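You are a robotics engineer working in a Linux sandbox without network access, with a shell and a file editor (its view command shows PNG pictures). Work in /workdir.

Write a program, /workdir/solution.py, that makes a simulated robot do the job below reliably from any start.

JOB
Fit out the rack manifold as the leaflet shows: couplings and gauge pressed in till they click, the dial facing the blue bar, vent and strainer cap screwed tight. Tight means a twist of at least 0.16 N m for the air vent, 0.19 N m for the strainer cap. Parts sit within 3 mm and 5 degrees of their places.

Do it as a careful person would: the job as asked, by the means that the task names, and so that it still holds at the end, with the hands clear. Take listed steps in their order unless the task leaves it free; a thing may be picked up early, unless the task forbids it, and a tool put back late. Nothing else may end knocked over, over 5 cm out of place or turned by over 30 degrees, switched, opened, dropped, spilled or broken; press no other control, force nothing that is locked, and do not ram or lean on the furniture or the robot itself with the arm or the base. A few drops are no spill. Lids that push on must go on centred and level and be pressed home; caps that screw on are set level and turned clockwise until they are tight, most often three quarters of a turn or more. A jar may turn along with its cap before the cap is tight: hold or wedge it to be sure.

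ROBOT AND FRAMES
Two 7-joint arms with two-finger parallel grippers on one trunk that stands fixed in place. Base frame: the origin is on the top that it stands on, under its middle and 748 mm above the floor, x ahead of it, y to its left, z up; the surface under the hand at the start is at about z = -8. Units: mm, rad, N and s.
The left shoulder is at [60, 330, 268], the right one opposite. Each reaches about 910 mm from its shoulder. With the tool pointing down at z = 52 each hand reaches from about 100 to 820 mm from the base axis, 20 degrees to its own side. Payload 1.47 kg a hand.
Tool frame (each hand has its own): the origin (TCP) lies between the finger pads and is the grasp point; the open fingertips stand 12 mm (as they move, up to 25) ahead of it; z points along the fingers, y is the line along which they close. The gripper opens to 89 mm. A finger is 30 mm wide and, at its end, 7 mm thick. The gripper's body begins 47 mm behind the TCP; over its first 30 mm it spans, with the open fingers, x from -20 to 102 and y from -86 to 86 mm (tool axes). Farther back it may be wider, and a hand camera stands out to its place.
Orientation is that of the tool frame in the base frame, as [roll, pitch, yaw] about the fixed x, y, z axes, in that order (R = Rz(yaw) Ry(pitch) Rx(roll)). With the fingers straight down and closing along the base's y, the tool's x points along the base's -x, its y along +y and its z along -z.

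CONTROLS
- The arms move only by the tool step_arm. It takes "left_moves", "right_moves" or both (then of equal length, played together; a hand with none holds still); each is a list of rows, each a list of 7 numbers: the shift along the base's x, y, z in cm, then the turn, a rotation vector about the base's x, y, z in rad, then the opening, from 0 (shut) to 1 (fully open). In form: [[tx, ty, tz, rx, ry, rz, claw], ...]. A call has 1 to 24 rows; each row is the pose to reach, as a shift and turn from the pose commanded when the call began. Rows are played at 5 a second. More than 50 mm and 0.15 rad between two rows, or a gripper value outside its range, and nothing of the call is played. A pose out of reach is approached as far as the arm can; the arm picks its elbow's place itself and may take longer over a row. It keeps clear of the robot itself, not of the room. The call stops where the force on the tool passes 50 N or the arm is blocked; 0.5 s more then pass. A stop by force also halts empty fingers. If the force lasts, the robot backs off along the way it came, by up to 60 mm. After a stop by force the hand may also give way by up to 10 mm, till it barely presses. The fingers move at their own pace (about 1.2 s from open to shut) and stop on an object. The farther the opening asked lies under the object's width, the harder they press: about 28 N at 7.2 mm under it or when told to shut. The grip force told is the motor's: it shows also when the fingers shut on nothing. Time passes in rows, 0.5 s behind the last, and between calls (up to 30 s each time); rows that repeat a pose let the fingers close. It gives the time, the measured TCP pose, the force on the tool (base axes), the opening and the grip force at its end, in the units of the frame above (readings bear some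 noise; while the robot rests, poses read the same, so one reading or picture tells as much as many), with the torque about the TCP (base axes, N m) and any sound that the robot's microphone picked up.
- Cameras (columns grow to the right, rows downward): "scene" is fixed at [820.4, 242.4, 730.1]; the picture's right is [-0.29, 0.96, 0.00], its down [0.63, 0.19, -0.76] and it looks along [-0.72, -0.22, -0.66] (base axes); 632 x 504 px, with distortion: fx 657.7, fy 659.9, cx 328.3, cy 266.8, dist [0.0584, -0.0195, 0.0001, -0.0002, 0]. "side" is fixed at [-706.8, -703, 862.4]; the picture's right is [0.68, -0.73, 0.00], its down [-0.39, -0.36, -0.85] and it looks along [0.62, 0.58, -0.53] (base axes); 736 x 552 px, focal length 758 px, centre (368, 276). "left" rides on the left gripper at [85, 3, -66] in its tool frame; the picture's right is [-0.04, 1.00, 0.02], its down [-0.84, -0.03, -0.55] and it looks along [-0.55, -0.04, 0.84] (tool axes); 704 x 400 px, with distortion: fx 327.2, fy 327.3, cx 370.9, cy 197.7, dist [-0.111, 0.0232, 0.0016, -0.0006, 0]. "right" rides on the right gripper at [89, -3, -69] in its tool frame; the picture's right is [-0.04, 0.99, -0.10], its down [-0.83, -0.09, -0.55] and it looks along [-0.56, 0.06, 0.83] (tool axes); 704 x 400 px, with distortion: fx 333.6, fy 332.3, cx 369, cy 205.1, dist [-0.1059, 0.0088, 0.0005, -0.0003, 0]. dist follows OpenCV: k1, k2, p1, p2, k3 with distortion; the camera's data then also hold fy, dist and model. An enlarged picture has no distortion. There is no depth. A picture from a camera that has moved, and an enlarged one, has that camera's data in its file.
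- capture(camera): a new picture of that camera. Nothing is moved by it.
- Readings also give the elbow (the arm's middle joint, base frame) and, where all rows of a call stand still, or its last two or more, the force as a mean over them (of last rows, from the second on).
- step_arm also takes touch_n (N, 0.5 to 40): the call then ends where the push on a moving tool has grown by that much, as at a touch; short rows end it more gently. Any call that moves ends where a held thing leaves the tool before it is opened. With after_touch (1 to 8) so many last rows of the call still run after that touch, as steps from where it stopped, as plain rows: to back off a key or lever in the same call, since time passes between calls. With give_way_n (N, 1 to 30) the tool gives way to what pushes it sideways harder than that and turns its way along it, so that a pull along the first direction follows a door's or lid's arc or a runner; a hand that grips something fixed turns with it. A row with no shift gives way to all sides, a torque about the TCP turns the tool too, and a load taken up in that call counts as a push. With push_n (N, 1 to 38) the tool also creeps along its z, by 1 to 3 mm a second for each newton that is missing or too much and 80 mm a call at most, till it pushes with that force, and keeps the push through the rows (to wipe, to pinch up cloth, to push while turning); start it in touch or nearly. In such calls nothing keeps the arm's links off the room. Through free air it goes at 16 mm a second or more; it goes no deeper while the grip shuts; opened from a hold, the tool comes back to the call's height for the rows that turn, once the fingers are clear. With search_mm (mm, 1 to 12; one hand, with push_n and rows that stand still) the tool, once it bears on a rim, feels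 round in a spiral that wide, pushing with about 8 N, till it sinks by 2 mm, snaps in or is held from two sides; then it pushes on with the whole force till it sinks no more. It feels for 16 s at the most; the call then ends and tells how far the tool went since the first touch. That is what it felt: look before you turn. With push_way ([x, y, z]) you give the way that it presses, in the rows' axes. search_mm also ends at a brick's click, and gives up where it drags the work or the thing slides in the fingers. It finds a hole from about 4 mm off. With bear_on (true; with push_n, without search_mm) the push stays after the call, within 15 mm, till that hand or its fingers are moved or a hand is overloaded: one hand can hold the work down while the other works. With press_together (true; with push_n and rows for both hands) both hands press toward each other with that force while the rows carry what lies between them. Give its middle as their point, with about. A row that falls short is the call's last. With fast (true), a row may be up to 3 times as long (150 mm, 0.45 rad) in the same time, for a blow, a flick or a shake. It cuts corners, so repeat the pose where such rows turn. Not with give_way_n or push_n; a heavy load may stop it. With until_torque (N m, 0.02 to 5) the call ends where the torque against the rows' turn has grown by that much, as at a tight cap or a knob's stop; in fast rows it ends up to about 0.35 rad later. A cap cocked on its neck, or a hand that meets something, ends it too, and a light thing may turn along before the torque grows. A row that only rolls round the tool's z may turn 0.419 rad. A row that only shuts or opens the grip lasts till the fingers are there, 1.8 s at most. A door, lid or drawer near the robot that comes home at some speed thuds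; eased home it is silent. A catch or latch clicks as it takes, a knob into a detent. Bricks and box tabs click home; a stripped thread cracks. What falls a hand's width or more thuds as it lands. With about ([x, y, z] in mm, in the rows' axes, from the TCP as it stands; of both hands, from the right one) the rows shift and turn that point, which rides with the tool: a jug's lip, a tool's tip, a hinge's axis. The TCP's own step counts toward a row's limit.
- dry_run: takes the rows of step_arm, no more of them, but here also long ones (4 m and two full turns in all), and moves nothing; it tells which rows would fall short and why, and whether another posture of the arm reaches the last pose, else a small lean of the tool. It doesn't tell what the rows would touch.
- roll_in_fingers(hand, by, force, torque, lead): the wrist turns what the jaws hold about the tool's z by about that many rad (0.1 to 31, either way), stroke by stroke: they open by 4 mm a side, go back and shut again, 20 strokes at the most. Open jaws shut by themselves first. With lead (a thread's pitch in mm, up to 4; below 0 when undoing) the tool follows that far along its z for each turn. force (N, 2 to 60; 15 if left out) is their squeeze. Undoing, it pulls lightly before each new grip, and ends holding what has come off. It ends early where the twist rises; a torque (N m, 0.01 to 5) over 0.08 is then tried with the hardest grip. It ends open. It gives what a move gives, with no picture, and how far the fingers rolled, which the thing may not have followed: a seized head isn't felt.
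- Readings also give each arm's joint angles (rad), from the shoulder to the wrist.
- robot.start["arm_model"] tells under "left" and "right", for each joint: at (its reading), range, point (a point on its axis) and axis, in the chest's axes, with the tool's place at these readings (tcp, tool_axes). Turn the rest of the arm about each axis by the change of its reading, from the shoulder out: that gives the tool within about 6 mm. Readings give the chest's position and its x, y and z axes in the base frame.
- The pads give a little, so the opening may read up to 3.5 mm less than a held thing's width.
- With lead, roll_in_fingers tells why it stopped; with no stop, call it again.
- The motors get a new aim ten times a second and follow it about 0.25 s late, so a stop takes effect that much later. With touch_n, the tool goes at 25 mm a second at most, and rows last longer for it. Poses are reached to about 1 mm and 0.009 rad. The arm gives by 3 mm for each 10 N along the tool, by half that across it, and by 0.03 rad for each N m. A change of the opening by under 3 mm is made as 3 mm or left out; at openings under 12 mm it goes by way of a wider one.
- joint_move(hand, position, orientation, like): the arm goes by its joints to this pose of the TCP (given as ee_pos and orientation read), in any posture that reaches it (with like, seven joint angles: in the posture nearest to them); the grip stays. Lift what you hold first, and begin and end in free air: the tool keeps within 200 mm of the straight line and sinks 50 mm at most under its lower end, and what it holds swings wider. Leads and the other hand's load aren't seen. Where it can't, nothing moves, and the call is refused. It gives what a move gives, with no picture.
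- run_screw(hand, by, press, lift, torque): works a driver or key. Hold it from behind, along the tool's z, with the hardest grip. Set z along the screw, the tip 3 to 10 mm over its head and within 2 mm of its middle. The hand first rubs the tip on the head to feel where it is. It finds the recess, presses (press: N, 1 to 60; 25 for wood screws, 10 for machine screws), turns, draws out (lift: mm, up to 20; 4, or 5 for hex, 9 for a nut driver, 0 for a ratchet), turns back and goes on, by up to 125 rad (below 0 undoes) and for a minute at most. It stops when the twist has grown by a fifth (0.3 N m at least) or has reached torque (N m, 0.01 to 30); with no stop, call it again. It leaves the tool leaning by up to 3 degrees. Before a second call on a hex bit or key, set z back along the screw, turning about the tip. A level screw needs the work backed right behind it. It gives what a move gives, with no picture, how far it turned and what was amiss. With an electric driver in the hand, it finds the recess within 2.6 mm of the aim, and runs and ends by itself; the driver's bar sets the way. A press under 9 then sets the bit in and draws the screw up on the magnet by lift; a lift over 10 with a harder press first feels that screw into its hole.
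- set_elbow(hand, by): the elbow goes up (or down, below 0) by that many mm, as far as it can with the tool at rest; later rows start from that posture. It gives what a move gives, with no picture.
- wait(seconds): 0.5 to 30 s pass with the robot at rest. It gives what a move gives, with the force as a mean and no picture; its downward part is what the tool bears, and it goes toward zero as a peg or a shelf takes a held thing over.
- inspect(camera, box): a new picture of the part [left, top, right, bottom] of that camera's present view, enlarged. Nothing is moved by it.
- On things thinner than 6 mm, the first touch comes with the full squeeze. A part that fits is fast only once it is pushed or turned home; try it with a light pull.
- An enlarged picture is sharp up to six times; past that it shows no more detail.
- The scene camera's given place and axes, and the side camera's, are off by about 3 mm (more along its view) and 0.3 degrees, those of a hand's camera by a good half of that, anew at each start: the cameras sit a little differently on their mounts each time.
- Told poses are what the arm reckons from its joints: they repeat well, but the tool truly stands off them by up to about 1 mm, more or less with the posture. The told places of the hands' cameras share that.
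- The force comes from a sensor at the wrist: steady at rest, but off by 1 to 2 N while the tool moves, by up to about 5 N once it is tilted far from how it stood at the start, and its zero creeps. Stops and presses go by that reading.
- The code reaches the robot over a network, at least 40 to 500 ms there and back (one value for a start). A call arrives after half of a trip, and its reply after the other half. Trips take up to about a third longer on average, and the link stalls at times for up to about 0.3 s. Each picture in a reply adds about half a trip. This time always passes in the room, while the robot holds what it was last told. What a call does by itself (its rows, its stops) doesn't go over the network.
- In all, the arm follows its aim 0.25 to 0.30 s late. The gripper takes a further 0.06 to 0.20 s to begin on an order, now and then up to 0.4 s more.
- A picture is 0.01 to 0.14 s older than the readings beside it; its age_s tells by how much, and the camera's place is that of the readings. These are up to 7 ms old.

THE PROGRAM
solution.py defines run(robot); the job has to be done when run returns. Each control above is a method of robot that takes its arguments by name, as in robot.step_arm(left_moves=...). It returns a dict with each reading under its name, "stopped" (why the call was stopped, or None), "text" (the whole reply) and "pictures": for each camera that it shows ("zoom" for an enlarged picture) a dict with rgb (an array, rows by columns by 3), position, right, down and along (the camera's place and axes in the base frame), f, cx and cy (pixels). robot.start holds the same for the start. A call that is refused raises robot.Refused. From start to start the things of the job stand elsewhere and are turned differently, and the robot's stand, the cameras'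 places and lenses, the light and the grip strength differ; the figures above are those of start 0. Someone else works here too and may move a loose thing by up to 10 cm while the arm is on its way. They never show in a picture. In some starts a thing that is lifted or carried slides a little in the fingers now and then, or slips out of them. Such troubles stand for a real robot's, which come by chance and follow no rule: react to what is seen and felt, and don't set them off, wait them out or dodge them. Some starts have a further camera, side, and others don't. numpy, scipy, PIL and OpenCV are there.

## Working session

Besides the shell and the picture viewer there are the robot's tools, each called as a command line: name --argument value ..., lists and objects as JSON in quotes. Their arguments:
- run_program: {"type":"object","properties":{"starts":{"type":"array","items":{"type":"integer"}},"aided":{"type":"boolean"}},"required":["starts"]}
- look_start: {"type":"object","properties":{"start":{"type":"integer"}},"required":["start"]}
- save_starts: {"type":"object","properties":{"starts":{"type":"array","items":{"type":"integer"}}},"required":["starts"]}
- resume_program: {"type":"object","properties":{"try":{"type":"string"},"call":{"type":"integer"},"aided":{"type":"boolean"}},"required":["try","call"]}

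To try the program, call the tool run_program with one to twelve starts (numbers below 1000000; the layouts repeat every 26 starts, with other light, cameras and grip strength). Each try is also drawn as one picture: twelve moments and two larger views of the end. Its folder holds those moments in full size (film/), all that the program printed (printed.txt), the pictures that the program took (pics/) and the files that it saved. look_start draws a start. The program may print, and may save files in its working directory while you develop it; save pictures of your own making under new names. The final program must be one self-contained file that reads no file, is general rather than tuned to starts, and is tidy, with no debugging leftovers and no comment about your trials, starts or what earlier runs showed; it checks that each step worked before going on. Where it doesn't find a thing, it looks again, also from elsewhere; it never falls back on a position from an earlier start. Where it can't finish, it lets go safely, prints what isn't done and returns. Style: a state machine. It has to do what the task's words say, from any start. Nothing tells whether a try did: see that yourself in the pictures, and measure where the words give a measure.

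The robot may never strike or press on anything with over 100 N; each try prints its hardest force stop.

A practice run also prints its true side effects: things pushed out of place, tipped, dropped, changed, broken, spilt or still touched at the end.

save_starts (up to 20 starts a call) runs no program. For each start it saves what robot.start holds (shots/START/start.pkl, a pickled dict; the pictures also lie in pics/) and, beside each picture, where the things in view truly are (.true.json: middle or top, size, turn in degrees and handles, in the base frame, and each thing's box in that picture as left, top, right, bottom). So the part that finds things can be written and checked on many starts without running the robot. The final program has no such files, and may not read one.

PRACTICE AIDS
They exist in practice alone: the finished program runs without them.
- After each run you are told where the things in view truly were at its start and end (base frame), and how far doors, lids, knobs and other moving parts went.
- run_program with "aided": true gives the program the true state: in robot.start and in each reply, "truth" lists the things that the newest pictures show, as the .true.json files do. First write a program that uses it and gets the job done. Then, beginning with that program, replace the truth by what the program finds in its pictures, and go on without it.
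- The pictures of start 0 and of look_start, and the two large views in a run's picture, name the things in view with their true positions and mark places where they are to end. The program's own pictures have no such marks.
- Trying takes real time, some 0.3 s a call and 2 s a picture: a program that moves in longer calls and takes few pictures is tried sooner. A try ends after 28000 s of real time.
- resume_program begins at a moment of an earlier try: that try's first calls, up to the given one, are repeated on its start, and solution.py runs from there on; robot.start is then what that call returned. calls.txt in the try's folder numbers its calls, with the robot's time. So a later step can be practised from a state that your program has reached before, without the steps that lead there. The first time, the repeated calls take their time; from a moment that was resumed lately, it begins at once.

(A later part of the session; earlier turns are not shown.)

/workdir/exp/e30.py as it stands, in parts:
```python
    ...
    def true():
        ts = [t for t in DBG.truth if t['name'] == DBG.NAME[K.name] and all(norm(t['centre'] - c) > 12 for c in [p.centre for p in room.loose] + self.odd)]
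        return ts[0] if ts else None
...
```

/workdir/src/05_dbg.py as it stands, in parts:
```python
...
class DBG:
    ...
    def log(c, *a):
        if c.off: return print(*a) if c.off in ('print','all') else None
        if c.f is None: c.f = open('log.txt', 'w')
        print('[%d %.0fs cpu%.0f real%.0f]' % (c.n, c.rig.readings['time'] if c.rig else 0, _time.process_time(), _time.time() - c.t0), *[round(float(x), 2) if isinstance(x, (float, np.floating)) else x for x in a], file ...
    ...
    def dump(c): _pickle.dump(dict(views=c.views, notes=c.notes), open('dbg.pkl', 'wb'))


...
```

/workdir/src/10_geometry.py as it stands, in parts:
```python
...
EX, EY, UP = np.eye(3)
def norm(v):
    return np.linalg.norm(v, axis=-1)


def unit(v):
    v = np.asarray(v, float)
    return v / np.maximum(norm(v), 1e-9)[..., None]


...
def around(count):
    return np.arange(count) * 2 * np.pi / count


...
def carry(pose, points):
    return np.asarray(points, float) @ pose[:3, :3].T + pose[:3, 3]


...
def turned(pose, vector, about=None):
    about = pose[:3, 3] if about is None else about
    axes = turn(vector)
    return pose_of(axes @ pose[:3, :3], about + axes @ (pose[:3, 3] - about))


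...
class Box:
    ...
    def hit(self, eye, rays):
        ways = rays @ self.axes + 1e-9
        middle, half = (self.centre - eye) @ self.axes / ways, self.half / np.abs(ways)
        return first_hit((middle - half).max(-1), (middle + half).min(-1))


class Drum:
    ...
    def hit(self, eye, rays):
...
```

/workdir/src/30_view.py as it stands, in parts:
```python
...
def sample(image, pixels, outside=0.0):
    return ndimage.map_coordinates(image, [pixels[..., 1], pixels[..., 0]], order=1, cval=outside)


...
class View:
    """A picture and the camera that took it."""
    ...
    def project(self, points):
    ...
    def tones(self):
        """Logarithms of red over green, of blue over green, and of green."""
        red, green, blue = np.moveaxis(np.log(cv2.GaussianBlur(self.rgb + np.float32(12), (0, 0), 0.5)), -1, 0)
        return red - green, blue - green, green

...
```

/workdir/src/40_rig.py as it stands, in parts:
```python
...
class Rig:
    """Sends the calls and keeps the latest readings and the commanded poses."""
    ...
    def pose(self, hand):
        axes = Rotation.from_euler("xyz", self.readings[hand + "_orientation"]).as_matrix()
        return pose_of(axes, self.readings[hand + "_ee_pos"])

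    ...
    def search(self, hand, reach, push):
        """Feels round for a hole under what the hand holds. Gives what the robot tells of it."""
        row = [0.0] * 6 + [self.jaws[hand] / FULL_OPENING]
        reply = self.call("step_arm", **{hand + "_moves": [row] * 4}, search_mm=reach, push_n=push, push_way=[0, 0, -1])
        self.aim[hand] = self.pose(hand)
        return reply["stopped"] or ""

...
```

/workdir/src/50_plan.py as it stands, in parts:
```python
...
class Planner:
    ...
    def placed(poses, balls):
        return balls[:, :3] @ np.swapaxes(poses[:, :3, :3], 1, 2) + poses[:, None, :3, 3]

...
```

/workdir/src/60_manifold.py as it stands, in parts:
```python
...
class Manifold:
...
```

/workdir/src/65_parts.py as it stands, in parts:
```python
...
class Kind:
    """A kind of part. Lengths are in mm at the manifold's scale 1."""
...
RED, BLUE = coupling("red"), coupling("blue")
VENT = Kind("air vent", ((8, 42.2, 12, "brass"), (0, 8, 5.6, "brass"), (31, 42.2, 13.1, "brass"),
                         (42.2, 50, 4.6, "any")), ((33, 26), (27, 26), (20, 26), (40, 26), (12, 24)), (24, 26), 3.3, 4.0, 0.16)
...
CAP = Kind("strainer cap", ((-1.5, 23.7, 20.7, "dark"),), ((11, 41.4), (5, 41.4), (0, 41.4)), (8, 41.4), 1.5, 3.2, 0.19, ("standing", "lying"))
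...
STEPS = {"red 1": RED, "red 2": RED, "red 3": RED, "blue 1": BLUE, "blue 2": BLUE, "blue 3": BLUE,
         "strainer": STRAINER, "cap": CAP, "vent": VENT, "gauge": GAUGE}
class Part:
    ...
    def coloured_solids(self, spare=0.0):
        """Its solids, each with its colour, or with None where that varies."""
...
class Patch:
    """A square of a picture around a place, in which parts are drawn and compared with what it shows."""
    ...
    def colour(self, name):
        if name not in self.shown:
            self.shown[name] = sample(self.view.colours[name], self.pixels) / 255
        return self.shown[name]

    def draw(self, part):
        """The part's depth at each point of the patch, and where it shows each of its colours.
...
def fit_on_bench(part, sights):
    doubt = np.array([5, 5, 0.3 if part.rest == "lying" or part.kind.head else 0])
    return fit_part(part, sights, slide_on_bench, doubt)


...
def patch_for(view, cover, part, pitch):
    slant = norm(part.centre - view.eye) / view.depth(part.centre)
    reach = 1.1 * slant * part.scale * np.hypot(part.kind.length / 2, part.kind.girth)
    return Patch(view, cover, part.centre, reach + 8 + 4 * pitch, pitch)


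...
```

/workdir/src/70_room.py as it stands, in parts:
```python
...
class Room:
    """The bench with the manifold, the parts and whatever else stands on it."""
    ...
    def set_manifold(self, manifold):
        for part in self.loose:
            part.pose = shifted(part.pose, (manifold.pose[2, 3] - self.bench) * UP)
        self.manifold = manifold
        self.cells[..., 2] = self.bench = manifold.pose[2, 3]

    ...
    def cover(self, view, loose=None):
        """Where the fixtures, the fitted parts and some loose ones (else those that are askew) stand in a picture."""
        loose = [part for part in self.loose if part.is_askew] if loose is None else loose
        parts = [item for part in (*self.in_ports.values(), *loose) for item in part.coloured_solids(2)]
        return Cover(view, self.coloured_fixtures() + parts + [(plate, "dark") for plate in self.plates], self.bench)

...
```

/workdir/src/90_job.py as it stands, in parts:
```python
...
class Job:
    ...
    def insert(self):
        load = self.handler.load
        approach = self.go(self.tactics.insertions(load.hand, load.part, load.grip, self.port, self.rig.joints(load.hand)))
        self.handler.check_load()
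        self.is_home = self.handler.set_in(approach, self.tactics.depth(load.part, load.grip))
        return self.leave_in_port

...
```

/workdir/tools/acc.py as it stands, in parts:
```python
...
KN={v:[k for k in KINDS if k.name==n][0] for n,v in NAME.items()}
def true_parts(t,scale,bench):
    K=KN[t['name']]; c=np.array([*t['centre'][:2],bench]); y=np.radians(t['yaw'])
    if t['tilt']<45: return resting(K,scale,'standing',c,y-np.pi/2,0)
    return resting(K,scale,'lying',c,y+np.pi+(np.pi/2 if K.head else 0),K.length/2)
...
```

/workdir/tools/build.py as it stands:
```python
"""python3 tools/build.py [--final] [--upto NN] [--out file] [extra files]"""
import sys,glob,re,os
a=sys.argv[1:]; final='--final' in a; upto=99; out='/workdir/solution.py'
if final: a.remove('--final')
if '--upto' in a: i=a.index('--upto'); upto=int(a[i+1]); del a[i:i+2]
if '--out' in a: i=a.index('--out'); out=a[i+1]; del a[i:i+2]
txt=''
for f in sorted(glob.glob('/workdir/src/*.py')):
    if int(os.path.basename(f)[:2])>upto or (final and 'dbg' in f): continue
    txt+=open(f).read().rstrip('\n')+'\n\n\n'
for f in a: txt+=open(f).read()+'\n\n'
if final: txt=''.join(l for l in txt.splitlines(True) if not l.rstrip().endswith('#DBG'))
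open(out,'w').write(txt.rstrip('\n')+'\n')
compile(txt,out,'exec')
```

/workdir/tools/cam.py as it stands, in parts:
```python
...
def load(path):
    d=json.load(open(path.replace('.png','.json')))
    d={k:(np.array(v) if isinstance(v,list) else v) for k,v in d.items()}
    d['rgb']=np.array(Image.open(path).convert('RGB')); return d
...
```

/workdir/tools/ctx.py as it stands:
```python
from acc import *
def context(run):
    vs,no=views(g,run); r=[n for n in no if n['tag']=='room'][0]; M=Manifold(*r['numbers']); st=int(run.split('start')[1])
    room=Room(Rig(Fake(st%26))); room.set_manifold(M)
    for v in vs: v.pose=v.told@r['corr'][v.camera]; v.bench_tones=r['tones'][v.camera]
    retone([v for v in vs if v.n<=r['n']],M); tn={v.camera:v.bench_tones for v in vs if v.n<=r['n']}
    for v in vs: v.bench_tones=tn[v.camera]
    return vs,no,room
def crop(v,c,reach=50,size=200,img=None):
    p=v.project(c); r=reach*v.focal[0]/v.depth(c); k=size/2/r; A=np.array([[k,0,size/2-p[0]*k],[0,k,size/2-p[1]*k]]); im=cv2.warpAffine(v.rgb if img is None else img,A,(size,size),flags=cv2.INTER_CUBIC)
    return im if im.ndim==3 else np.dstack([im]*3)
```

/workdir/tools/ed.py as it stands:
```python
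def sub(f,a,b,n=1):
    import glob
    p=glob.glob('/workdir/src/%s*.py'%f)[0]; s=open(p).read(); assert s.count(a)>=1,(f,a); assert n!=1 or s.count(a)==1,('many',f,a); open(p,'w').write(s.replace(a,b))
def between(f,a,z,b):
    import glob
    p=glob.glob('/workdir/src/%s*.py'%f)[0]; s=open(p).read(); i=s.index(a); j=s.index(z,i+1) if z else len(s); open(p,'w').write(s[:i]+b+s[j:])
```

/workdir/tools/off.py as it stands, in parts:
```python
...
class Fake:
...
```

```bash
cd /workdir; cat > tools/srch.py <<'E'
import glob,re,numpy as np,sys
for d in sorted(sum([glob.glob('/workdir/runs/%s*'%a) for a in sys.argv[2:]],[])):
    try: L=open(d+'/log.txt').read().split('\n')
    except: continue
    for i,l in enumerate(L):
        q=re.search(r'PLAN (.*?) \[.* z \[(.*?)\]',l)
        if q: kind=q[1]; z=q[2].split()[-1]
        q=re.search(r'(\d+)s .*\] SET .* short (\S+)',l)
        if q: short=q[2]; t0=int(q[1])
        if 'search_mm' in l and sys.argv[1] in kind:
            t=int(re.search(r' (\d+)s ',l)[1]); ent=next((x for x in L[i:] if 'ENTERED' in x or 'SETBACK' in x),'')
            print(d[18:],'z',z,'short',short,re.search(r"search_mm': (\d)",l)[1],'%ds'%(t-t0),re.search(r'hand\): (.{0,42})',l)[1] if 'hand):' in l else '',l.split(": [")[-1][:-2],ent.split('] ')[-1][:30]); t0=t
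E
python3 tools/srch.py vent 04 | cut -c1-150
```

```text
start218 z -0.57 short 3.02 4 12s it sank and bears again, or is held from t 0.0, 0.1, -0.2 ENTERED 4 True 0.1
start219 z -0.57 short -0.33 4 6s it sank and bears again, or is held from t 0.4, 0.2, 0.0 ENTERED 4 True -0.42
start220 z -0.71 short 3.8 4 12s the held thing left the tool; the commande -1.8, -2.9, -3.0 SETBACK Setback the air vent h
start187 z -0.57 short 4.26 4 17s  -0.7, -0.8, -1.3 ENTERED 4 False 0.17
start220 z -0.57 short 0.51 4 18s  0.5, -0.3, -1.1 ENTERED 4 False -0.74
start221 z -0.34 short -0.74 4 18s  -0.3, 0.2, -0.9 ENTERED 4 False -1.79
start222 z 0. short 0.3 4 17s  0.8, -1.2, -0.2 ENTERED 4 False 0.02
start223 z -0.34 short 0.97 4 6s it sank and bears again, or is held from t 0.1, 0.4, -0.1 ENTERED 4 True 0.77
start224 z -0.57 short 7.11 4 6s it sank and bears again, or is held from t 0.3, 0.2, -2.5 ENTERED 4 True 4.03
start225 z -0.57 short -0.11 4 6s it sank and bears again, or is held from t 0.0, 0.2, 0.0 ENTERED 4 True -0.24
start226 z -0.57 short 4.28 4 17s  -0.6, 0.3, -1.0 ENTERED 4 False 3.07
start226 z -0.57 short 4.28 7 7s it sank and bears again, or is held from t -0.3, 0.2, -0.1 ENTERED 7 True 2.97
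start227 z 0. short 0.65 4 17s  0.3, -1.1, -0.5 ENTERED 4 False -0.05
start228 z -0.57 short 3.32 4 18s  -0.2, -0.2, -0.9 ENTERED 4 False 2.3
start228 z -0.57 short 3.32 7 7s it sank and bears again, or is held from t 0.0, 0.2, -0.1 ENTERED 7 True 2.2
start229 z -0.34 short 0.63 4 7s it sank and bears again, or is held from t 0.2, 0.1, -0.1 ENTERED 4 True 0.5
start230 z -0.34 short 3.65 4 7s it sank and bears again, or is held from t 0.3, -1.8, -4.1 ENTERED 4 True -0.45
start231 z -0.57 short 0.51 4 7s it sank and bears again, or is held from t 0.0, 0.5, -0.4 ENTERED 4 True -0.21
start232 z -0.34 short 0.08 4 6s it sank and bears again, or is held from t 0.1, -0.1, -0.3 ENTERED 4 True -0.36
start233 z -0.34 short 0.33 4 5s it sank and bears again, or is held from t -0.5, 0.1, -0.1 ENTERED 4 True 0.21
start234 z -0.34 short 2.58 4 7s it sank and bears again, or is held from t 0.1, 0.1, -0.1 ENTERED 4 True -0.18
start235 z -0.57 short 2.65 4 18s  -0.2, -0.2, -0.5 ENTERED 4 False 0.03
start236 z -0.34 short 3.71 4 5s it sank and bears again, or is held from t 0.0, -0.1, -0.3 ENTERED 4 True 3.29
start237 z -0.57 short 2.43 4 17s  -0.2, -0.4, -0.9 ENTERED 4 False 1.27
start237 z -0.57 short 2.43 7 5s it sank and bears again, or is held from t -0.1, 0.0, -0.1 ENTERED 7 True 1.17
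start238 z -0.82 short 2.89 4 17s  -1.3, 0.3, -2.4 ENTERED 4 False 0.34
start240 z 0. short 2.8 4 6s it sank and bears again, or is held from t 0.2, -0.3, -0.1 ENTERED 4 True -0.07
start241 z -0.57 short 3.2 4 18s  0.7, -0.4, -1.3 ENTERED 4 False 1.57
start241 z -0.57 short 3.2 7 7s it sank and bears again, or is held from t -0.6, 0.5, 0.0 ENTERED 7 True 1.57
start242 z -0.34 short 0.9 4 5s it sank and bears again, or is held from t 0.0, -0.1, -0.1 ENTERED 4 True 0.81
start243 z -0.34 short -1.25 4 17s  0.3, -0.4, -0.8 ENTERED 4 False -2.02
start244 z -0.57 short 0.22 4 18s  0.6, -0.9, -0.3 ENTERED 4 False -0.02
start245 z -0.34 short 1.9 4 17s  0.8, 0.1, -0.5 ENTERED 4 False -1.34
start246 z -0.71 short 6.47 4 18s the held thing left the tool; the commande 17.3, 4.0, -0.1 SETBACK Setback the air vent h
start247 z -0.34 short 0.12 4 17s  -1.7, -0.6, -0.7 ENTERED 4 False -0.71
start248 z 0. short 0.85 4 6s it sank and bears again, or is held from t 0.2, 0.1, 0.0 ENTERED 4 True 0.75
start249 z -0.34 short -0.87 4 6s it sank and bears again, or is held from t -0.1, 0.4, -0.1 ENTERED 4 True -1.06
start250 z -0.57 short 2.92 4 7s it sank and bears again, or is held from t -0.2, -0.1, -0.2 ENTERED 4 True 2.62
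start252 z -0.57 short 2.56 4 18s  -0.7, -1.3, -1.1 ENTERED 4 False 1.2
start253 z -0.34 short -1.61 4 5s it sank and bears again, or is held from t -0.1, 0.1, 0.0 ENTERED 4 True -1.73
start254 z -0.57 short -0.82 4 17s  -0.9, -0.6, -0.9 ENTERED 4 False -1.7
start255 z -0.34 short 5.7 4 17s  -1.2, 0.8, -1.1 ENTERED 4 False 3.98
start255 z -0.34 short 5.7 7 9s it sank and bears again, or is held from t -0.2, 0.2, -0.6 ENTERED 7 True 3.58
start256 z -0.34 short 0.28 4 4s it sank and bears again, or is held from t -0.4, 0.0, -0.1 ENTERED 4 True 0.04
start260 z -0.34 short 1.19 4 17s  0.4, -0.4, -0.4 ENTERED 4 False -1.32
```

```bash
cd /workdir; ls runs/045_start246 runs/045_start246/pics | head -20; cat src/30_view.py
```

```text
runs/045_start246:
calls.txt
dbg.pkl
film
film.png
log.txt
pics
printed.txt
solution.py

runs/045_start246/pics:
000_left.json
000_left.png
000_right.json
000_right.png
000_scene.json
000_scene.png
000_side.json
000_side.png
003_scene.json
# ----------------------------------------------------------------------------
# Pictures
# ----------------------------------------------------------------------------
USUAL_BENCH_TONES = (-0.5, -0.08, 4.95)


def ramp(value, low, high):
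    """Rises from 0 at `low` to 1 at `high` (or falls, where `high` is the smaller)."""
    return np.clip((value - low) / (high - low), 0, 1)


def sample(image, pixels, outside=0.0):
    return ndimage.map_coordinates(image, [pixels[..., 1], pixels[..., 0]], order=1, cval=outside)


def disc(radius):
    return cv2.getStructuringElement(cv2.MORPH_ELLIPSE, (2 * radius + 1,) * 2)


def lattice(low, high, pitch, height):
    """Level grid of places; its rows run along x, its columns along y."""
    x, y = np.meshgrid(np.arange(low[0], high[0], pitch), np.arange(low[1], high[1], pitch), indexing="ij")
    return np.stack([x, y, np.full_like(x, height)], -1)


class View:
    """A picture and the camera that took it."""

    def __init__(self, picture, camera, correction):
        self.camera = camera
        self.rgb = np.ascontiguousarray(picture["rgb"], np.uint8)
        axes = np.stack([picture["right"], picture["down"], picture["along"]], 1)
        self.told = pose_of(Rotation.from_matrix(axes).as_matrix(), picture["position"])
        self.pose = self.told @ correction
        self.focal = np.array([picture["f"], picture.get("fy", picture["f"])], float)
        self.middle = np.array([picture["cx"], picture["cy"]]) - 0.5
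        self.distortion = np.array(picture.get("dist", np.zeros(5)), float)
        self.size = np.array(self.rgb.shape[1::-1])
        self.robot_balls = np.empty((0, 4))
        self.bench_tones = USUAL_BENCH_TONES

    @property
    def eye(self):
        return self.pose[:3, 3]

    def depth(self, points):
        return (points - self.eye) @ self.pose[:3, 2]

    def project(self, points):
        local = (np.asarray(points, float) - self.eye) @ self.pose[:3, :3]
        x, y = np.moveaxis(local[..., :2] / np.maximum(local[..., 2:], 1), -1, 0)
        if self.distortion.any():
            k1, k2, p1, p2, k3 = self.distortion
            r2 = np.minimum(x * x + y * y, 3)
            grow = 1 + r2 * (k1 + r2 * (k2 + r2 * k3))
            skew = 2 * np.clip(p1 * y + p2 * x, -0.02, 0.02)
            x, y = x * (grow + skew) + p2 * r2, y * (grow + skew) + p1 * r2
        return np.stack([x, y], -1) * self.focal + self.middle

    def shows(self, points, border=0):
        pixels = self.project(points)
        return ((pixels >= border) & (pixels <= self.size - 1 - border)).all(-1) & (self.depth(points) > 20)

    def rays(self, pixels):
        flat = ((np.asarray(pixels, float) - self.middle) / self.focal).reshape(-1, 1, 2)
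        flat = cv2.undistortPointsIter(flat, np.eye(3), self.distortion, None, None, (cv2.TERM_CRITERIA_COUNT, 9, 0))
        flat = flat.reshape(np.shape(pixels))
        return flat @ self.pose[:3, :2].T + self.pose[:3, 2]

    def on_level(self, pixels, height):
        rays = self.rays(pixels)
        return self.eye + rays * (height - self.eye[2]) / np.minimum(rays[..., 2:], -1e-3)

    def flat(self, image, places, outside=0.0):
        """The values of an image of this view at a grid of places."""
        pixels = self.project(places).astype(np.float32)
        pixels[self.depth(places) < 20] = -9
        return cv2.remap(image, pixels, None, cv2.INTER_LINEAR, borderValue=outside)

    @cached_property
    def grey(self):
        return self.rgb.mean(2, dtype=np.float32)

    @cached_property
    def layers(self):
        return cv2.split(cv2.GaussianBlur(np.float32(self.rgb), (0, 0), 0.6))

    def tones(self):
        """Logarithms of red over green, of blue over green, and of green."""
        red, green, blue = np.moveaxis(np.log(cv2.GaussianBlur(self.rgb + np.float32(12), (0, 0), 0.5)), -1, 0)
        return red - green, blue - green, green

    @cached_property
    def colours(self):
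        """For each colour, how much each pixel is of it, from 0 to 255."""
        warm, cool, light = self.tones()
        bench_warm, bench_cool, bench_light = self.bench_tones
        lit = ramp(light + np.maximum(np.maximum(warm, cool), 0) - bench_light, -1.2, -0.9)
        red = lit * ramp(warm - np.maximum(cool, -cool / 2), 0.3, 0.7)
        blue = lit * ramp(cool - bench_cool, 0.1, 0.25) * ramp(cool - warm - bench_cool + bench_warm, 0.1, 0.45)
        green = lit * ramp(cool - bench_cool, -0.08, -0.18) * ramp(warm, -0.1, -0.22)
        brass = lit * ramp(cool - bench_cool / 2, -0.22, -0.42) * ramp(warm, -0.3, -0.15) * (1 - red)
        dull = np.maximum(1 - red - blue - green ** 3 - brass, 0)
        bench = lit * dull * ramp(warm / bench_warm, 0.35, 0.65)
        nearby = cv2.blur(bench * (light - bench_light), (121, 121)) / (cv2.blur(bench, (121, 121)) + 0.02)
        dark = (dull - bench) * ramp(light - bench_light - nearby, -0.1, -0.3)
        shares = {"red": red, "blue": blue, "green": green, "brass": brass, "bench": bench, "dark": dark,
                  "grey": dull - bench, "any": 1 - bench}
        return {name: np.uint8(255 * share) for name, share in shares.items()}


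class Cover:
    """Where known things, given as solids with their colours, and the robot stand in a picture."""

    def __init__(self, view, coloured_solids, bench):
        step = 3
        rays = view.rays(np.stack(np.meshgrid(*(np.arange(0, side, step) for side in view.size)), -1))
        ways = unit(rays).astype(np.float32)
        depth = np.full(rays.shape[:2], np.inf, np.float32)
        front = np.full(rays.shape[:2], "", "U5")

        def sighted(centre, radius):
            offset = np.float32(centre - view.eye)
            if norm(offset) < radius:
                return np.nonzero(depth)
            return np.nonzero(ways @ offset > np.sqrt(offset @ offset - radius ** 2))

        def enter(where, depths, colour):
            front[tuple(index[depths < depth[where]] for index in where)] = colour
            depth[where] = np.minimum(depth[where], depths)

        def spread(image, shrink):
            return shrink(image, 2, origin=-1).repeat(step, 0).repeat(step, 1)[:view.size[1], :view.size[0]]

        for solid, colour in coloured_solids:
            where = sighted(solid.centre, norm(solid.extent))
            depths = solid.hit(view.eye, rays[where])
            depths[depths * np.minimum(rays[where][:, 2], -1e-6) < bench - 1 - view.eye[2]] = np.inf
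            enter(where, depths, colour or "any")
        for ball in view.robot_balls + [0, 0, 0, 2.5]:
            if norm(ball[:3] - view.eye) > ball[3] + 10 and view.depth(ball[:3]) > -ball[3]:
                enter(sighted(ball[:3], ball[3]), view.depth(ball[:3]), "any")
        self.bench = bench
        self.depth = spread(depth, ndimage.minimum_filter)
        # For each colour, where the known things may show it themselves.
        self.explains = {name: np.isfinite(self.depth) for name in ("grey", "any")}
        self.explains["dark"] = spread((front != "") & (front != "grey"), ndimage.maximum_filter)
        for name in ("red", "blue", "green", "brass"):
            self.explains[name] = spread((front == name) | (front == "any"), ndimage.maximum_filter)


def bench_tones(views, places):
    """The tones of the blue-green bench top as one camera renders it, from places where most is bare."""
    tones = np.concatenate([np.transpose([sample(tone, view.project(places[view.shows(places)]))
                                          for tone in view.tones()]) for view in views])
    tones = tones[(tones[:, 0] < -0.12) & (tones[:, 2] > 4.1)]
    return np.median(tones, 0) if len(tones) > 50 else USUAL_BENCH_TONES
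```

save_starts --starts '[221,222,223,224,225,226,227,228,229,230,231,232,233,234,235,236,237,238,239,240]'

```text
shots/221: start.pkl, pics/000_scene.true.json, pics/000_right.true.json, pics/000_left.true.json, pics/000_side.true.json
shots/222: start.pkl, pics/000_scene.true.json, pics/000_right.true.json, pics/000_left.true.json, pics/000_side.true.json
shots/223: start.pkl, pics/000_scene.true.json, pics/000_right.true.json, pics/000_left.true.json, pics/000_side.true.json
shots/224: start.pkl, pics/000_scene.true.json, pics/000_right.true.json, pics/000_left.true.json, pics/000_side.true.json
shots/225: start.pkl, pics/000_scene.true.json, pics/000_right.true.json, pics/000_left.true.json, pics/000_side.true.json
shots/226: start.pkl, pics/000_scene.true.json, pics/000_right.true.json, pics/000_left.true.json, pics/000_side.true.json
shots/227: start.pkl, pics/000_scene.true.json, pics/000_right.true.json, pics/000_left.true.json, pics/000_side.true.json
shots/228: start.pkl, pics/000_scene.true.json, pics/000_right.true.json, pics/000_left.true.json, pics/000_side.true.json
shots/229: start.pkl, pics/000_scene.true.json, pics/000_right.true.json, pics/000_left.true.json, pics/000_side.true.json
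shots/230: start.pkl, pics/000_scene.true.json, pics/000_right.true.json, pics/000_left.true.json, pics/000_side.true.json
shots/231: start.pkl, pics/000_scene.true.json, pics/000_right.true.json, pics/000_left.true.json, pics/000_side.true.json
shots/232: start.pkl, pics/000_scene.true.json, pics/000_right.true.json, pics/000_left.true.json, pics/000_side.true.json
shots/233: start.pkl, pics/000_scene.true.json, pics/000_right.true.json, pics/000_left.true.json, pics/000_side.true.json
shots/234: start.pkl, pics/000_scene.true.json, pics/000_right.true.json, pics/000_left.true.json, pics/000_side.true.json
shots/235: start.pkl, pics/000_scene.true.json, pics/000_right.true.json, pics/000_left.true.json, pics/000_side.true.json
shots/236: start.pkl, pics/000_scene.true.json, pics/000_right.true.json, pics/000_left.true.json, pics/000_side.true.json
shots/237: start.pkl, pics/000_scene.true.json, pics/000_right.true.json, pics/000_left.true.json, pics/000_side.true.json
shots/238: start.pkl, pics/000_scene.true.json, pics/000_right.true.json, pics/000_left.true.json, pics/000_side.true.json
shots/239: start.pkl, pics/000_scene.true.json, pics/000_right.true.json, pics/000_left.true.json, pics/000_side.true.json
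shots/240: start.pkl, pics/000_scene.true.json, pics/000_right.true.json, pics/000_left.true.json, pics/000_side.true.json
```

save_starts --starts '[241,242,243,244,245,246,247,248,249,250,251,252,253,254,255,256,260]'

```text
shots/241: start.pkl, pics/000_scene.true.json, pics/000_right.true.json, pics/000_left.true.json, pics/000_side.true.json
shots/242: start.pkl, pics/000_scene.true.json, pics/000_right.true.json, pics/000_left.true.json, pics/000_side.true.json
shots/243: start.pkl, pics/000_scene.true.json, pics/000_right.true.json, pics/000_left.true.json, pics/000_side.true.json
shots/244: start.pkl, pics/000_scene.true.json, pics/000_right.true.json, pics/000_left.true.json, pics/000_side.true.json
shots/245: start.pkl, pics/000_scene.true.json, pics/000_right.true.json, pics/000_left.true.json, pics/000_side.true.json
shots/246: start.pkl, pics/000_scene.true.json, pics/000_right.true.json, pics/000_left.true.json, pics/000_side.true.json
shots/247: start.pkl, pics/000_scene.true.json, pics/000_right.true.json, pics/000_left.true.json, pics/000_side.true.json
shots/248: start.pkl, pics/000_scene.true.json, pics/000_right.true.json, pics/000_left.true.json, pics/000_side.true.json
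shots/249: start.pkl, pics/000_scene.true.json, pics/000_right.true.json, pics/000_left.true.json, pics/000_side.true.json
shots/250: start.pkl, pics/000_scene.true.json, pics/000_right.true.json, pics/000_left.true.json, pics/000_side.true.json
shots/251: start.pkl, pics/000_scene.true.json, pics/000_right.true.json, pics/000_left.true.json, pics/000_side.true.json
shots/252: start.pkl, pics/000_scene.true.json, pics/000_right.true.json, pics/000_left.true.json, pics/000_side.true.json
shots/253: start.pkl, pics/000_scene.true.json, pics/000_right.true.json, pics/000_left.true.json, pics/000_side.true.json
shots/254: start.pkl, pics/000_scene.true.json, pics/000_right.true.json, pics/000_left.true.json, pics/000_side.true.json
shots/255: start.pkl, pics/000_scene.true.json, pics/000_right.true.json, pics/000_left.true.json, pics/000_side.true.json
shots/256: start.pkl, pics/000_scene.true.json, pics/000_right.true.json, pics/000_left.true.json, pics/000_side.true.json
shots/260: start.pkl, pics/000_scene.true.json, pics/000_right.true.json, pics/000_left.true.json, pics/000_side.true.json
```

```bash
cd /workdir; cat tools/off.py | head -6; cat tools/rooms.py | head -30; cat > tools/pickviews.py <<'E'
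"""collects the pick views of parts that still lay at their start places, with the truth"""
import sys; sys.path.insert(0,'/workdir/tools')
from ctx import *
import re,json,pickle
def start_truth(st):
    T={}
    for f in glob.glob('/workdir/shots/%d/pics/*.true.json'%st):
        j=json.load(open(f)); j=j if isinstance(j,list) else j.get('things',j)
        for t in j: T[t['name'],tuple(t['centre'])]=t
    return list(T.values())
if __name__=='__main__':
  out=[]
  for d in sorted(sum([glob.glob('/workdir/runs/%s*'%a) for a in sys.argv[1:]],[])):
    run=d.split('/')[-1]; st=int(run.split('start')[1]); T=[t for t in start_truth(st) if t['name'] in KN]
    if not T: continue
    vs,no,room=context(run); M=room.manifold; gone=set(); last=None
    for l in open(d+'/log.txt'):
        m=re.match(r'\[(\d+) .*?\] TRUE (.*?) \[(.*?)\]',l)
        if m:
            n,c=int(m[1]),np.array(m[3].split(),float); k=min((k for k,t in enumerate(T) if KN[t['name']].name==m[2]),key=lambda k:norm(T[k]['centre']-c),default=None); last=None
            if k is not None and k not in gone and norm(T[k]['centre']-c)<15:
                last=k; v=[v for v in vs if v.n<=n][-1]; ch=[x for x in no if x['tag']=='check' and x['n']<=n][-1]
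                out.append(dict(st=st,n=n,t=T[k],numbers=M.numbers,ports=ch['ports'],found=c,view=dict(rgb=v.rgb,camera=v.camera,told=v.told,pose=v.pose,focal=v.focal,middle=v.middle,distortion=v.distortion,size=v.size,robot_balls=v.robot_balls,bench_tones=v.bench_tones)))
        if ('TAKE miss' in l or 'jaws read' in l) and last is not None: gone.add(last)
  pickle.dump(out,open('/workdir/tools/pickviews.pkl','wb')); print(len(out))
E
python3 tools/pickviews.py 042 043 044 045
```

```text
import pickle,subprocess,sys,numpy as np
def lib(*extra,upto=99):
    import os
    out='/tmp/lib_%d.py'%os.getpid()
    subprocess.check_call(['python3','/workdir/tools/build.py','--out',out,'--upto',str(upto),*extra])
    g={'__name__':'lib'}; exec(compile(open(out).read(),out,'exec'),g); g['DBG'].off='print'; g.pop('__name__'); return g
"""rebuild rooms from the survey runs, compare with truth; saves /tmp/room_N.pkl"""
import sys,time,glob; sys.path.insert(0,'/workdir/tools')
from off import *; from cam import *
g=lib(); globals().update(g)
NAME={'red coupling':'red port coupling','blue coupling':'blue port coupling','air vent':'air vent','strainer':'mesh strainer','strainer cap':'strainer cap','gauge':'push-in gauge'}
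KINDS=list(dict.fromkeys(STEPS.values()))
def retone(vs,M):
    t={c:bench_tones([v for v in vs if v.camera==c],M.at(lattice([-450,-200],[450,120],12,0)).reshape(-1,3)) for c in {v.camera for v in vs}}
    for v in vs: v.bench_tones=t[v.camera]
def build(st,verbose=False):
    vs,no=views(g,'0*_start%d'%st); r=[n for n in no if n['tag']=='room'][0]; vs=[v for v in vs if v.n<=r['n']]; M=Manifold(*r['numbers']); T=truths(vs)
    for v in vs: v.pose=v.told@r['corr'][v.camera]; v.bench_tones=r['tones'][v.camera]
    M,corr=adjust(M,vs,{}); rig=Rig(Fake(st%26)); room=Room(rig); room.set_manifold(M)
    retone(vs,M)
    hv=[v for v in vs if v.camera in HANDS]; far=[v for v in hv if v.eye[2]>340]; DBG.off='all' if verbose else 'quiet'
    for v in far: room.map_bench(v,room.cover(v))
    room.find_leaflet(); t0=time.time()
    room.take_in(hv)
    return room,T,(time.time()-t0)/len(hv)
def picture(room,T):
    im=np.zeros(room.bare.shape+(3,),np.uint8); im[room.bare]=(0,110,110)
    im[room.unknown[0].field<0]=(150,100,0); im[room.unknown[1].field<0]=(150,0,0); im[room.footprint(room.fixtures(),0)]=150
    im[room.footprint([s for p in room.loose for s in p.solids()],0)]=255
    return im[::-1,::-1][20:330,40:510].copy()
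if __name__=='__main__':
    ims=[]; a=[int(x) for x in sys.argv[1:] if x!='-v']
    for st in a or range(130,145):
        room,T,dt=build(st,'-v' in sys.argv); left=list(room.loose); errs=[]; miss=[]
        for t in T:
            c=[p for p in left if NAME[p.kind.name]==t['name'] and norm(p.centre-t['centre'])<10]
384
```

```bash
cd /workdir; cat > tools/pvs.py <<'E'
"""accuracy in the collected pick views"""
import sys; sys.path.insert(0,'/workdir/tools')
from ctx import *
import pickle
def cases(word=''):
    rig=Rig(Fake(0))
    for c in pickle.load(open('/workdir/tools/pickviews.pkl','rb')):
        if word not in c['t']['name']: continue
        v=View.__new__(View); v.__dict__.update(c['view']); room=Room(rig); M=Manifold(*c['numbers']); room.set_manifold(M)
        room.in_ports={k:Part(STEPS[k],M.scale,p) for k,p in c['ports'].items()}
        yield c,v,room,true_parts(c['t'],M.scale,room.bench)
if __name__=='__main__':
    E={}
    for c,v,room,p in cases():
        e=(c['found']-p.centre)@p.pose[:3,:3]; E.setdefault((p.kind.name,p.rest),[]).append([c['st'],c['n'],*e])
    for k,e in E.items():
        e=np.array(e); print(k,len(e),'mean',e[:,2:].mean(0),'sd',e[:,2:].std(0),'max',np.abs(e[:,2:]).max(0))
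    print(np.array(E['air vent','lying'])[:,[0,1,3,4]].round(1).tolist())
E
python3 tools/pvs.py
```

```text
('red coupling', 'lying') 113 mean [ 0.   -0.12  0.28] sd [0.   0.54 0.76] max [0.01 2.16 3.46]
('blue coupling', 'lying') 112 mean [0.   0.   0.23] sd [0.   0.51 0.69] max [0.01 1.65 2.51]
('strainer', 'standing') 37 mean [-0.09  0.1   0.  ] sd [0.7  0.66 0.01] max [1.31 2.3  0.02]
('strainer cap', 'standing') 37 mean [-0.16 -0.21 -0.  ] sd [0.68 1.2  0.01] max [1.9  3.73 0.01]
('air vent', 'lying') 43 mean [-0.    0.18  0.46] sd [0.   1.12 1.99] max [0.01 4.29 5.14]
('gauge', 'lying') 36 mean [0.   0.24 0.4 ] sd [0.   0.69 0.8 ] max [0.01 2.98 2.04]
('blue coupling', 'standing') 4 mean [-0.16  0.22  0.  ] sd [0.25 0.46 0.01] max [0.53 0.76 0.01]
('gauge', 'standing') 2 mean [ 0.95  2.18 -0.  ] sd [0.26 0.54 0.01] max [1.21 2.72 0.01]
[[221.0, 491.0, -0.9, -0.6], [222.0, 555.0, 0.8, -1.4], [223.0, 417.0, -0.6, -0.3], [224.0, 429.0, 0.8, 4.4], [225.0, 525.0, 0.1, -3.0], [226.0, 601.0, -0.1, 3.2], [227.0, 422.0, 0.2, -3.2], [227.0, 426.0, 0.7, 1.0], [228.0, 512.0, 0.1, -0.0], [228.0, 516.0, 0.4, 2.8], [229.0, 489.0, 0.4, 0.4], [230.0, 450.0, 0.3, -1.3], [231.0, 475.0, 1.5, 1.1], [232.0, 439.0, 0.8, -0.5], [233.0, 399.0, -0.5, -0.5], [234.0, 511.0, -1.1, 0.1], [235.0, 604.0, 1.9, 0.4], [236.0, 392.0, 1.3, 2.8], [237.0, 461.0, -0.4, 2.5], [238.0, 422.0, -0.3, 0.4], [239.0, 477.0, 1.1, 3.9], [240.0, 506.0, -0.3, 0.8], [240.0, 510.0, -1.1, 0.3], [241.0, 498.0, 0.4, 1.2], [242.0, 572.0, -0.6, 1.3], [243.0, 401.0, 0.3, -0.2], [244.0, 458.0, 0.6, 0.1], [245.0, 530.0, 0.4, 0.4], [246.0, 460.0, 0.4, -0.7], [246.0, 465.0, -4.2, 0.0], [247.0, 469.0, -0.6, -0.6], [248.0, 455.0, 0.5, 0.0], [249.0, 391.0, -0.3, -1.1], [250.0, 417.0, 0.7, 2.8], [251.0, 763.0, -0.1, -3.7], [252.0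, 467.0, -0.0, 5.0], [253.0, 485.0, -0.1, -1.6], [254.0, 458.0, 4.3, 5.1], [254.0, 462.0, 0.6, 0.6], [254.0, 470.0, 0.9, -0.0], [255.0, 599.0, -0.1, 0.6], [256.0, 427.0, -0.5, -2.0], [260.0, 497.0, 0.3, -0.8]]
```

```bash
cd /workdir; rm -f view/*; cat > /tmp/a.py <<'E'
import sys; sys.path.insert(0,'/workdir/tools')
from pvs import *
want=[(224,429),(225,525),(226,601),(239,477),(246,460),(246,465),(251,763),(252,467),(254,458),(250,417)]
ims=[]
for c,v,room,p in cases('vent'):
    if (c['st'],c['n']) not in want: continue
    cov=room.cover(v); P=Patch(v,cov,p.centre,42,.35); im=cv2.remap(v.rgb,P.pixels.astype(np.float32),None,2); im=(255*(im/255.)**.7).astype(np.uint8); d,dr=P.draw(p)
    b=np.dstack([P.colour('brass')*255,P.colour('brass')*200,P.colour('any')*150]).astype(np.uint8)
    for m in dr.values(): b[m^ndimage.binary_erosion(m)]=(255,0,0)
    m=np.isfinite(d); b[m^ndimage.binary_erosion(m)]=(255,255,255)
    cv2.putText(im,'%d %d'%(c['st'],c['n']),(2,11),0,.4,(255,255,255),1); ims.append(np.vstack([im,b]))
cv2.imwrite('view/a.png',np.vstack([np.hstack(ims[:5]),np.hstack(ims[5:])])[...,::-1])
E
python3 /tmp/a.py
```

```text
(no output)
```

View /workdir/view/a.png

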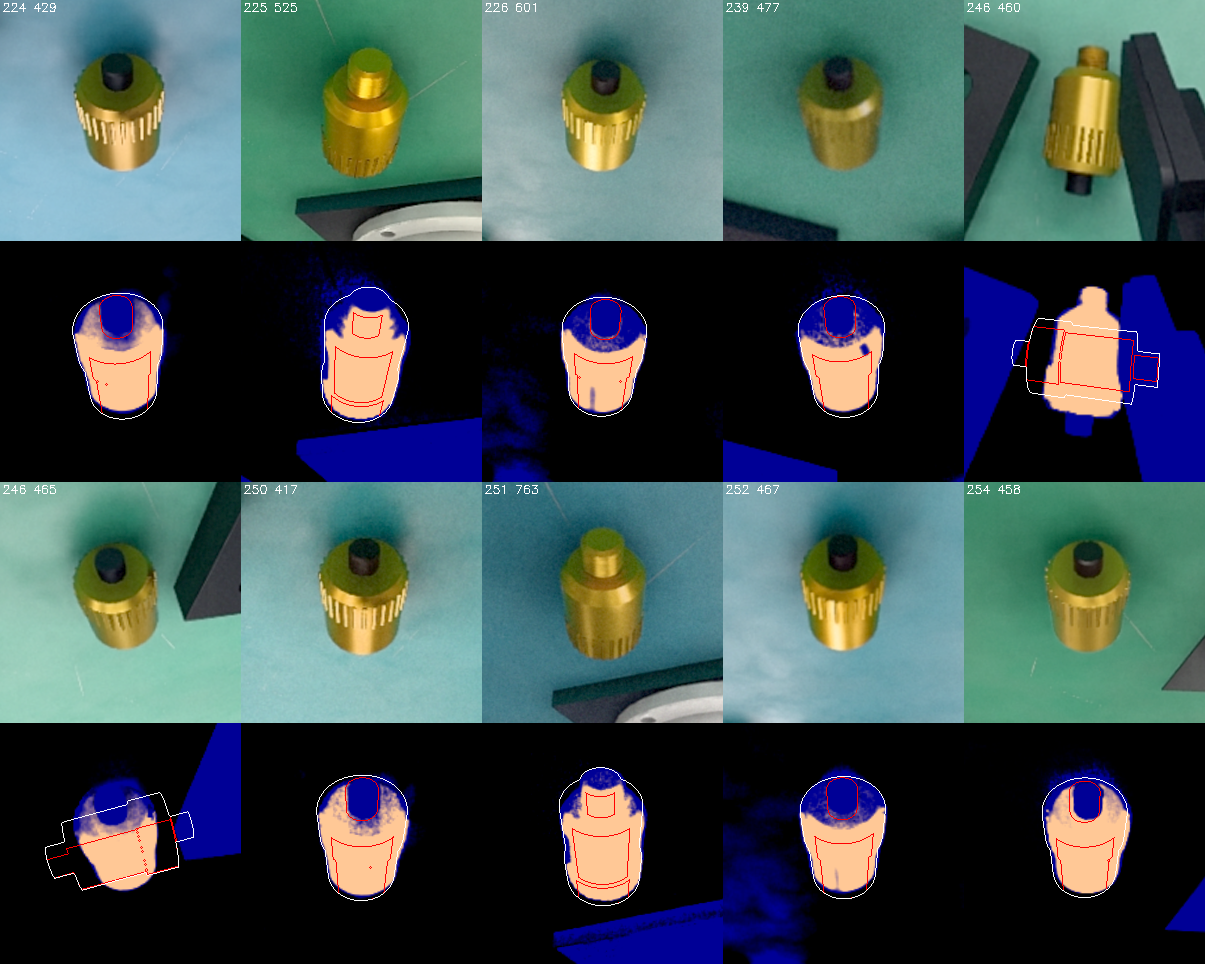

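```bash
cd /workdir; rm -f view/*; cat > /tmp/a.py <<'E'
import sys; sys.path.insert(0,'/workdir/tools')
from pvs import *
ims=[]
for c,v,room,p in cases('vent'):
    el=np.degrees(np.arcsin(unit(v.eye-p.centre)[2])); e=(c['found']-p.centre)@p.pose[:3,:3]; print(c['st'],int(el),e[2].round(1),end=' | ')
    if el<72 or len(ims)>=4: continue
    cov=room.cover(v)
    if c['st']==246: p=max((p.placed(turned(p.pose,a*UP,p.centre)) for a in around(24)),key=patch_for(v,cov,p,1.5).gain)
    p=fit_on_bench(p,[(v,cov)])
    a,b=np.meshgrid(np.arange(-5,55,.1),np.arange(-18,18,.1)); pts=carry(p.pose,np.stack([0*a,b,a],-1)*p.scale)
    im=cv2.remap(v.rgb,v.project(pts).astype(np.float32),None,2); im=(255*(im/255.)**.7).astype(np.uint8)
    for k in range(0,600,50): im[::4,k]=255; cv2.putText(im,str(k//10-5),(k+2,12),0,.4,(255,255,255),1)
    for k in (50,60,130,230,300,310): im[k,::6]=255
    ims.append(im)
cv2.imwrite('view/a.png',np.vstack([np.hstack(ims[:2]),np.hstack(ims[2:])])[...,::-1])
E
python3 /tmp/a.py
```

```text
221 74 -0.6 | 222 58 -1.4 | 223 74 -0.3 | 224 36 4.4 | 225 38 -3.0 | 226 36 3.2 | 227 38 -3.2 | 227 58 1.0 | 228 45 -0.0 | 228 35 2.8 | 229 44 0.4 | 230 74 -1.3 | 231 81 1.1 | 232 76 -0.5 | 233 72 -0.5 | 234 57 0.1 | 235 84 0.4 | 236 44 2.8 | 237 37 2.5 | 238 77 0.4 | 239 37 3.9 | 240 56 0.8 | 240 59 0.3 | 241 39 1.2 | 242 43 1.3 | 243 85 -0.2 | 244 82 0.1 | 245 72 0.4 | 246 78 -0.7 | 246 30 0.0 | 247 75 -0.6 | 248 59 0.0 | 249 74 -1.1 | 250 35 2.8 | 251 40 -3.7 | 252 37 5.0 | 253 39 -1.6 | 254 34 5.1 | 254 45 0.6 | 254 83 -0.0 | 255 44 0.6 | 256 74 -2.0 | 260 80 -0.8 | 
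```

View /workdir/view/a.png

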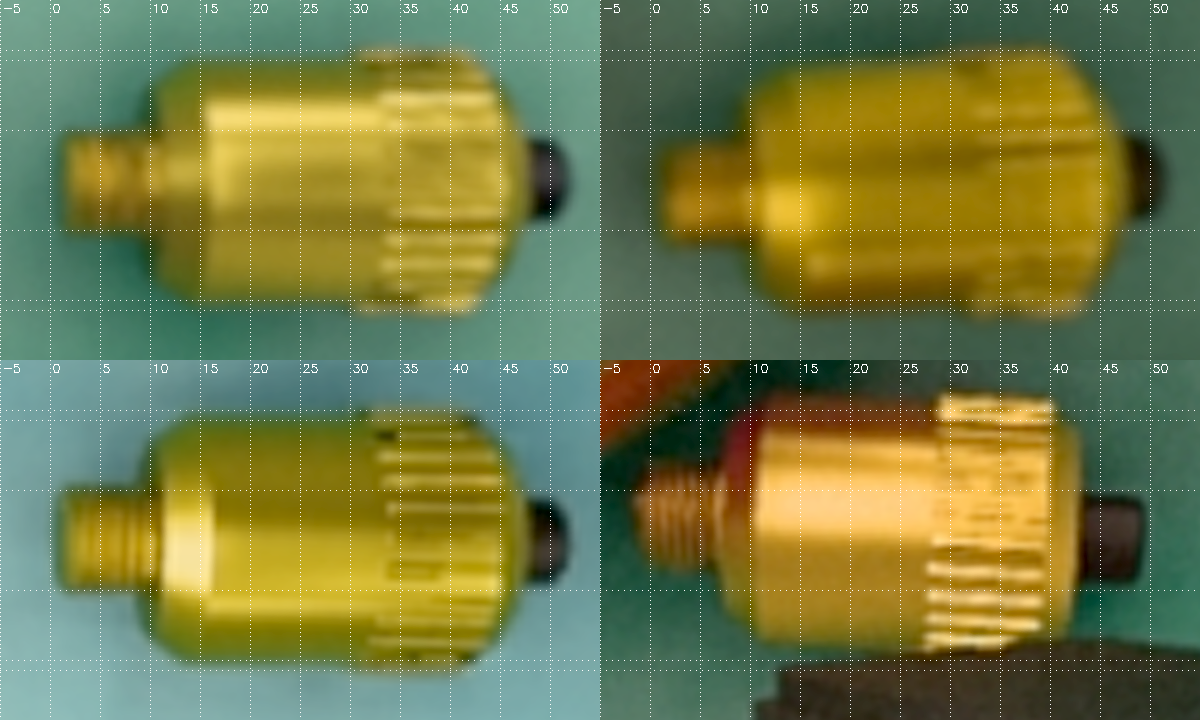

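```bash
cd /workdir; cat > /tmp/e.py <<'E'
import sys; sys.path.insert(0,'/workdir/tools')
from ed import *
between('65','VENT = Kind(','STRAINER = Kind','''VENT = Kind("air vent", ((12, 41, 12, "brass"), (0, 8.5, 5.2, "brass"), (8.5, 12, 9.8, "brass"),
                         (29.5, 40.3, 13.1, "brass"), (41, 43.3, 10.5, "brass"), (43.3, 50, 4.1, "any")),
            ((33, 26), (27, 26), (20, 26), (40, 26), (12, 24)), (24, 26), 3.3, 4.0, 0.16)
''')
E
cp -r src bak/src_045; python3 /tmp/e.py; cat > /tmp/a.py <<'E'
import sys; sys.path.insert(0,'/workdir/tools')
from pvs import *
S={}
for c,v,room,p in cases():
    if p.kind in (CAP,) or (c['st']==246 and p.kind is VENT) or (p.kind in (RED,BLUE) and c['n']%3): continue
    cov=room.cover(v); P=patch_for(v,cov,p,.7); d,dr=P.draw(p); w,k,l=[sample(t,P.pixels) for t in v.tones()]; bw,bc,bl=v.bench_tones
    so,co=zip(*p.coloured_solids()); D=np.array([s.hit(v.eye,P.rays) for s in so])
    for name in set(co)-{None}:
        m=np.isfinite(d)&np.any([D[i]==d for i in range(len(so)) if co[i]==name],0); m=ndimage.binary_erosion(m,iterations=3)&(d<P.cover)
        for tag,mm in (('own',m&dr.get(name,False)),('mirror',m&~dr.get(name,np.zeros_like(m)))):
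            if mm.sum()>20: S.setdefault((p.kind.name[:6] if p.kind not in (RED,BLUE) else 'coupl',name,tag),[]).append(np.c_[w[mm],k[mm]-bc/2,(w-k)[mm],(l+np.maximum(np.maximum(w,k),0)-bl)[mm]])
for k,s in sorted(S.items()):
    s=np.vstack(s); print(k,len(s)); print('    ',*[n+str(np.percentile(s[:,i],[2,10,50,90,98]).round(2)) for i,n in enumerate(('warm','cool','w-c','lit'))])
E
python3 /tmp/a.py
```

```text
('air ve', 'any', 'own') 1620
     warm[-0.89 -0.66 -0.06  0.24  0.33] cool[-0.25 -0.16  0.03  0.21  0.33] w-c[-0.94 -0.67 -0.18  0.36  0.57] lit[-2.12 -1.95 -1.63 -1.24 -1.  ]
('air ve', 'brass', 'mirror') 17615
     warm[-0.38 -0.31  0.07  0.29  0.39] cool[-2.09 -1.91 -1.52 -1.09 -0.8 ] w-c[0.78 1.04 1.5  2.1  2.4 ] lit[-1.08 -0.9  -0.41  0.15  0.45]
('air ve', 'brass', 'own') 42864
     warm[0.05 0.13 0.23 0.33 0.39] cool[-2.12 -1.94 -1.38 -0.87 -0.54] w-c[0.71 1.09 1.63 2.21 2.41] lit[-0.54 -0.32  0.09  0.48  0.65]
('coupl', 'blue', 'own') 34956
     warm[-1.89 -1.74 -1.42 -1.   -0.65] cool[0.5  0.58 0.73 0.88 0.98] w-c[-2.61 -2.48 -2.13 -1.68 -1.3 ] lit[-0.48 -0.3   0.07  0.38  0.63]
('coupl', 'grey', 'mirror') 7631
     warm[-1.38 -0.98 -0.19  0.06  0.11] cool[-0.1  -0.05  0.02  0.1   0.19] w-c[-1.33 -0.96 -0.2   0.07  0.14] lit[-1.38 -1.   -0.47  0.15  0.53]
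('coupl', 'grey', 'own') 38649
     warm[-0.46 -0.13 -0.01  0.09  0.17] cool[-0.07 -0.04  0.04  0.11  0.19] w-c[-0.42 -0.19 -0.01  0.11  0.21] lit[-1.27 -0.64  0.02  0.52  0.65]
('coupl', 'red', 'own') 42457
     warm[-0.47  1.37  1.76  2.18  2.38] cool[-1.05 -0.75 -0.12  0.56  0.77] w-c[-0.35  1.27  1.91  2.56  2.71] lit[-0.73 -0.37  0.11  0.44  0.59]
('gauge', 'brass', 'mirror') 2208
     warm[-0.27 -0.12  0.18  0.4   0.55] cool[-1.88 -1.71 -1.27 -0.88 -0.62] w-c[0.65 0.97 1.49 1.92 2.18] lit[-1.29 -0.98 -0.49  0.02  0.37]
('gauge', 'brass', 'own') 11900
     warm[0.   0.1  0.22 0.35 0.53] cool[-2.17 -1.84 -1.25 -0.65 -0.42] w-c[0.49 0.83 1.54 2.14 2.46] lit[-1.01 -0.58  0.06  0.49  0.64]
('gauge', 'grey', 'mirror') 20093
     warm[-1.56 -1.38 -0.86 -0.04  0.04] cool[-0.17 -0.13 -0.    0.11  0.2 ] w-c[-1.58 -1.32 -0.81 -0.04  0.1 ] lit[-1.13 -0.85 -0.58 -0.07  0.4 ]
('gauge', 'grey', 'own') 108170
     warm[-0.11 -0.05 -0.    0.09  0.12] cool[-0.09 -0.02  0.05  0.13  0.18] w-c[-0.25 -0.14 -0.01  0.1   0.13] lit[-0.75 -0.41  0.23  0.53  0.65]
('strain', 'green', 'own') 27869
     warm[-2.02 -1.72 -1.12 -0.66 -0.57] cool[-0.99 -0.8  -0.57 -0.38 -0.29] w-c[-1.29 -1.05 -0.5  -0.14  0.04] lit[-0.73 -0.46 -0.18  0.05  0.14]
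```

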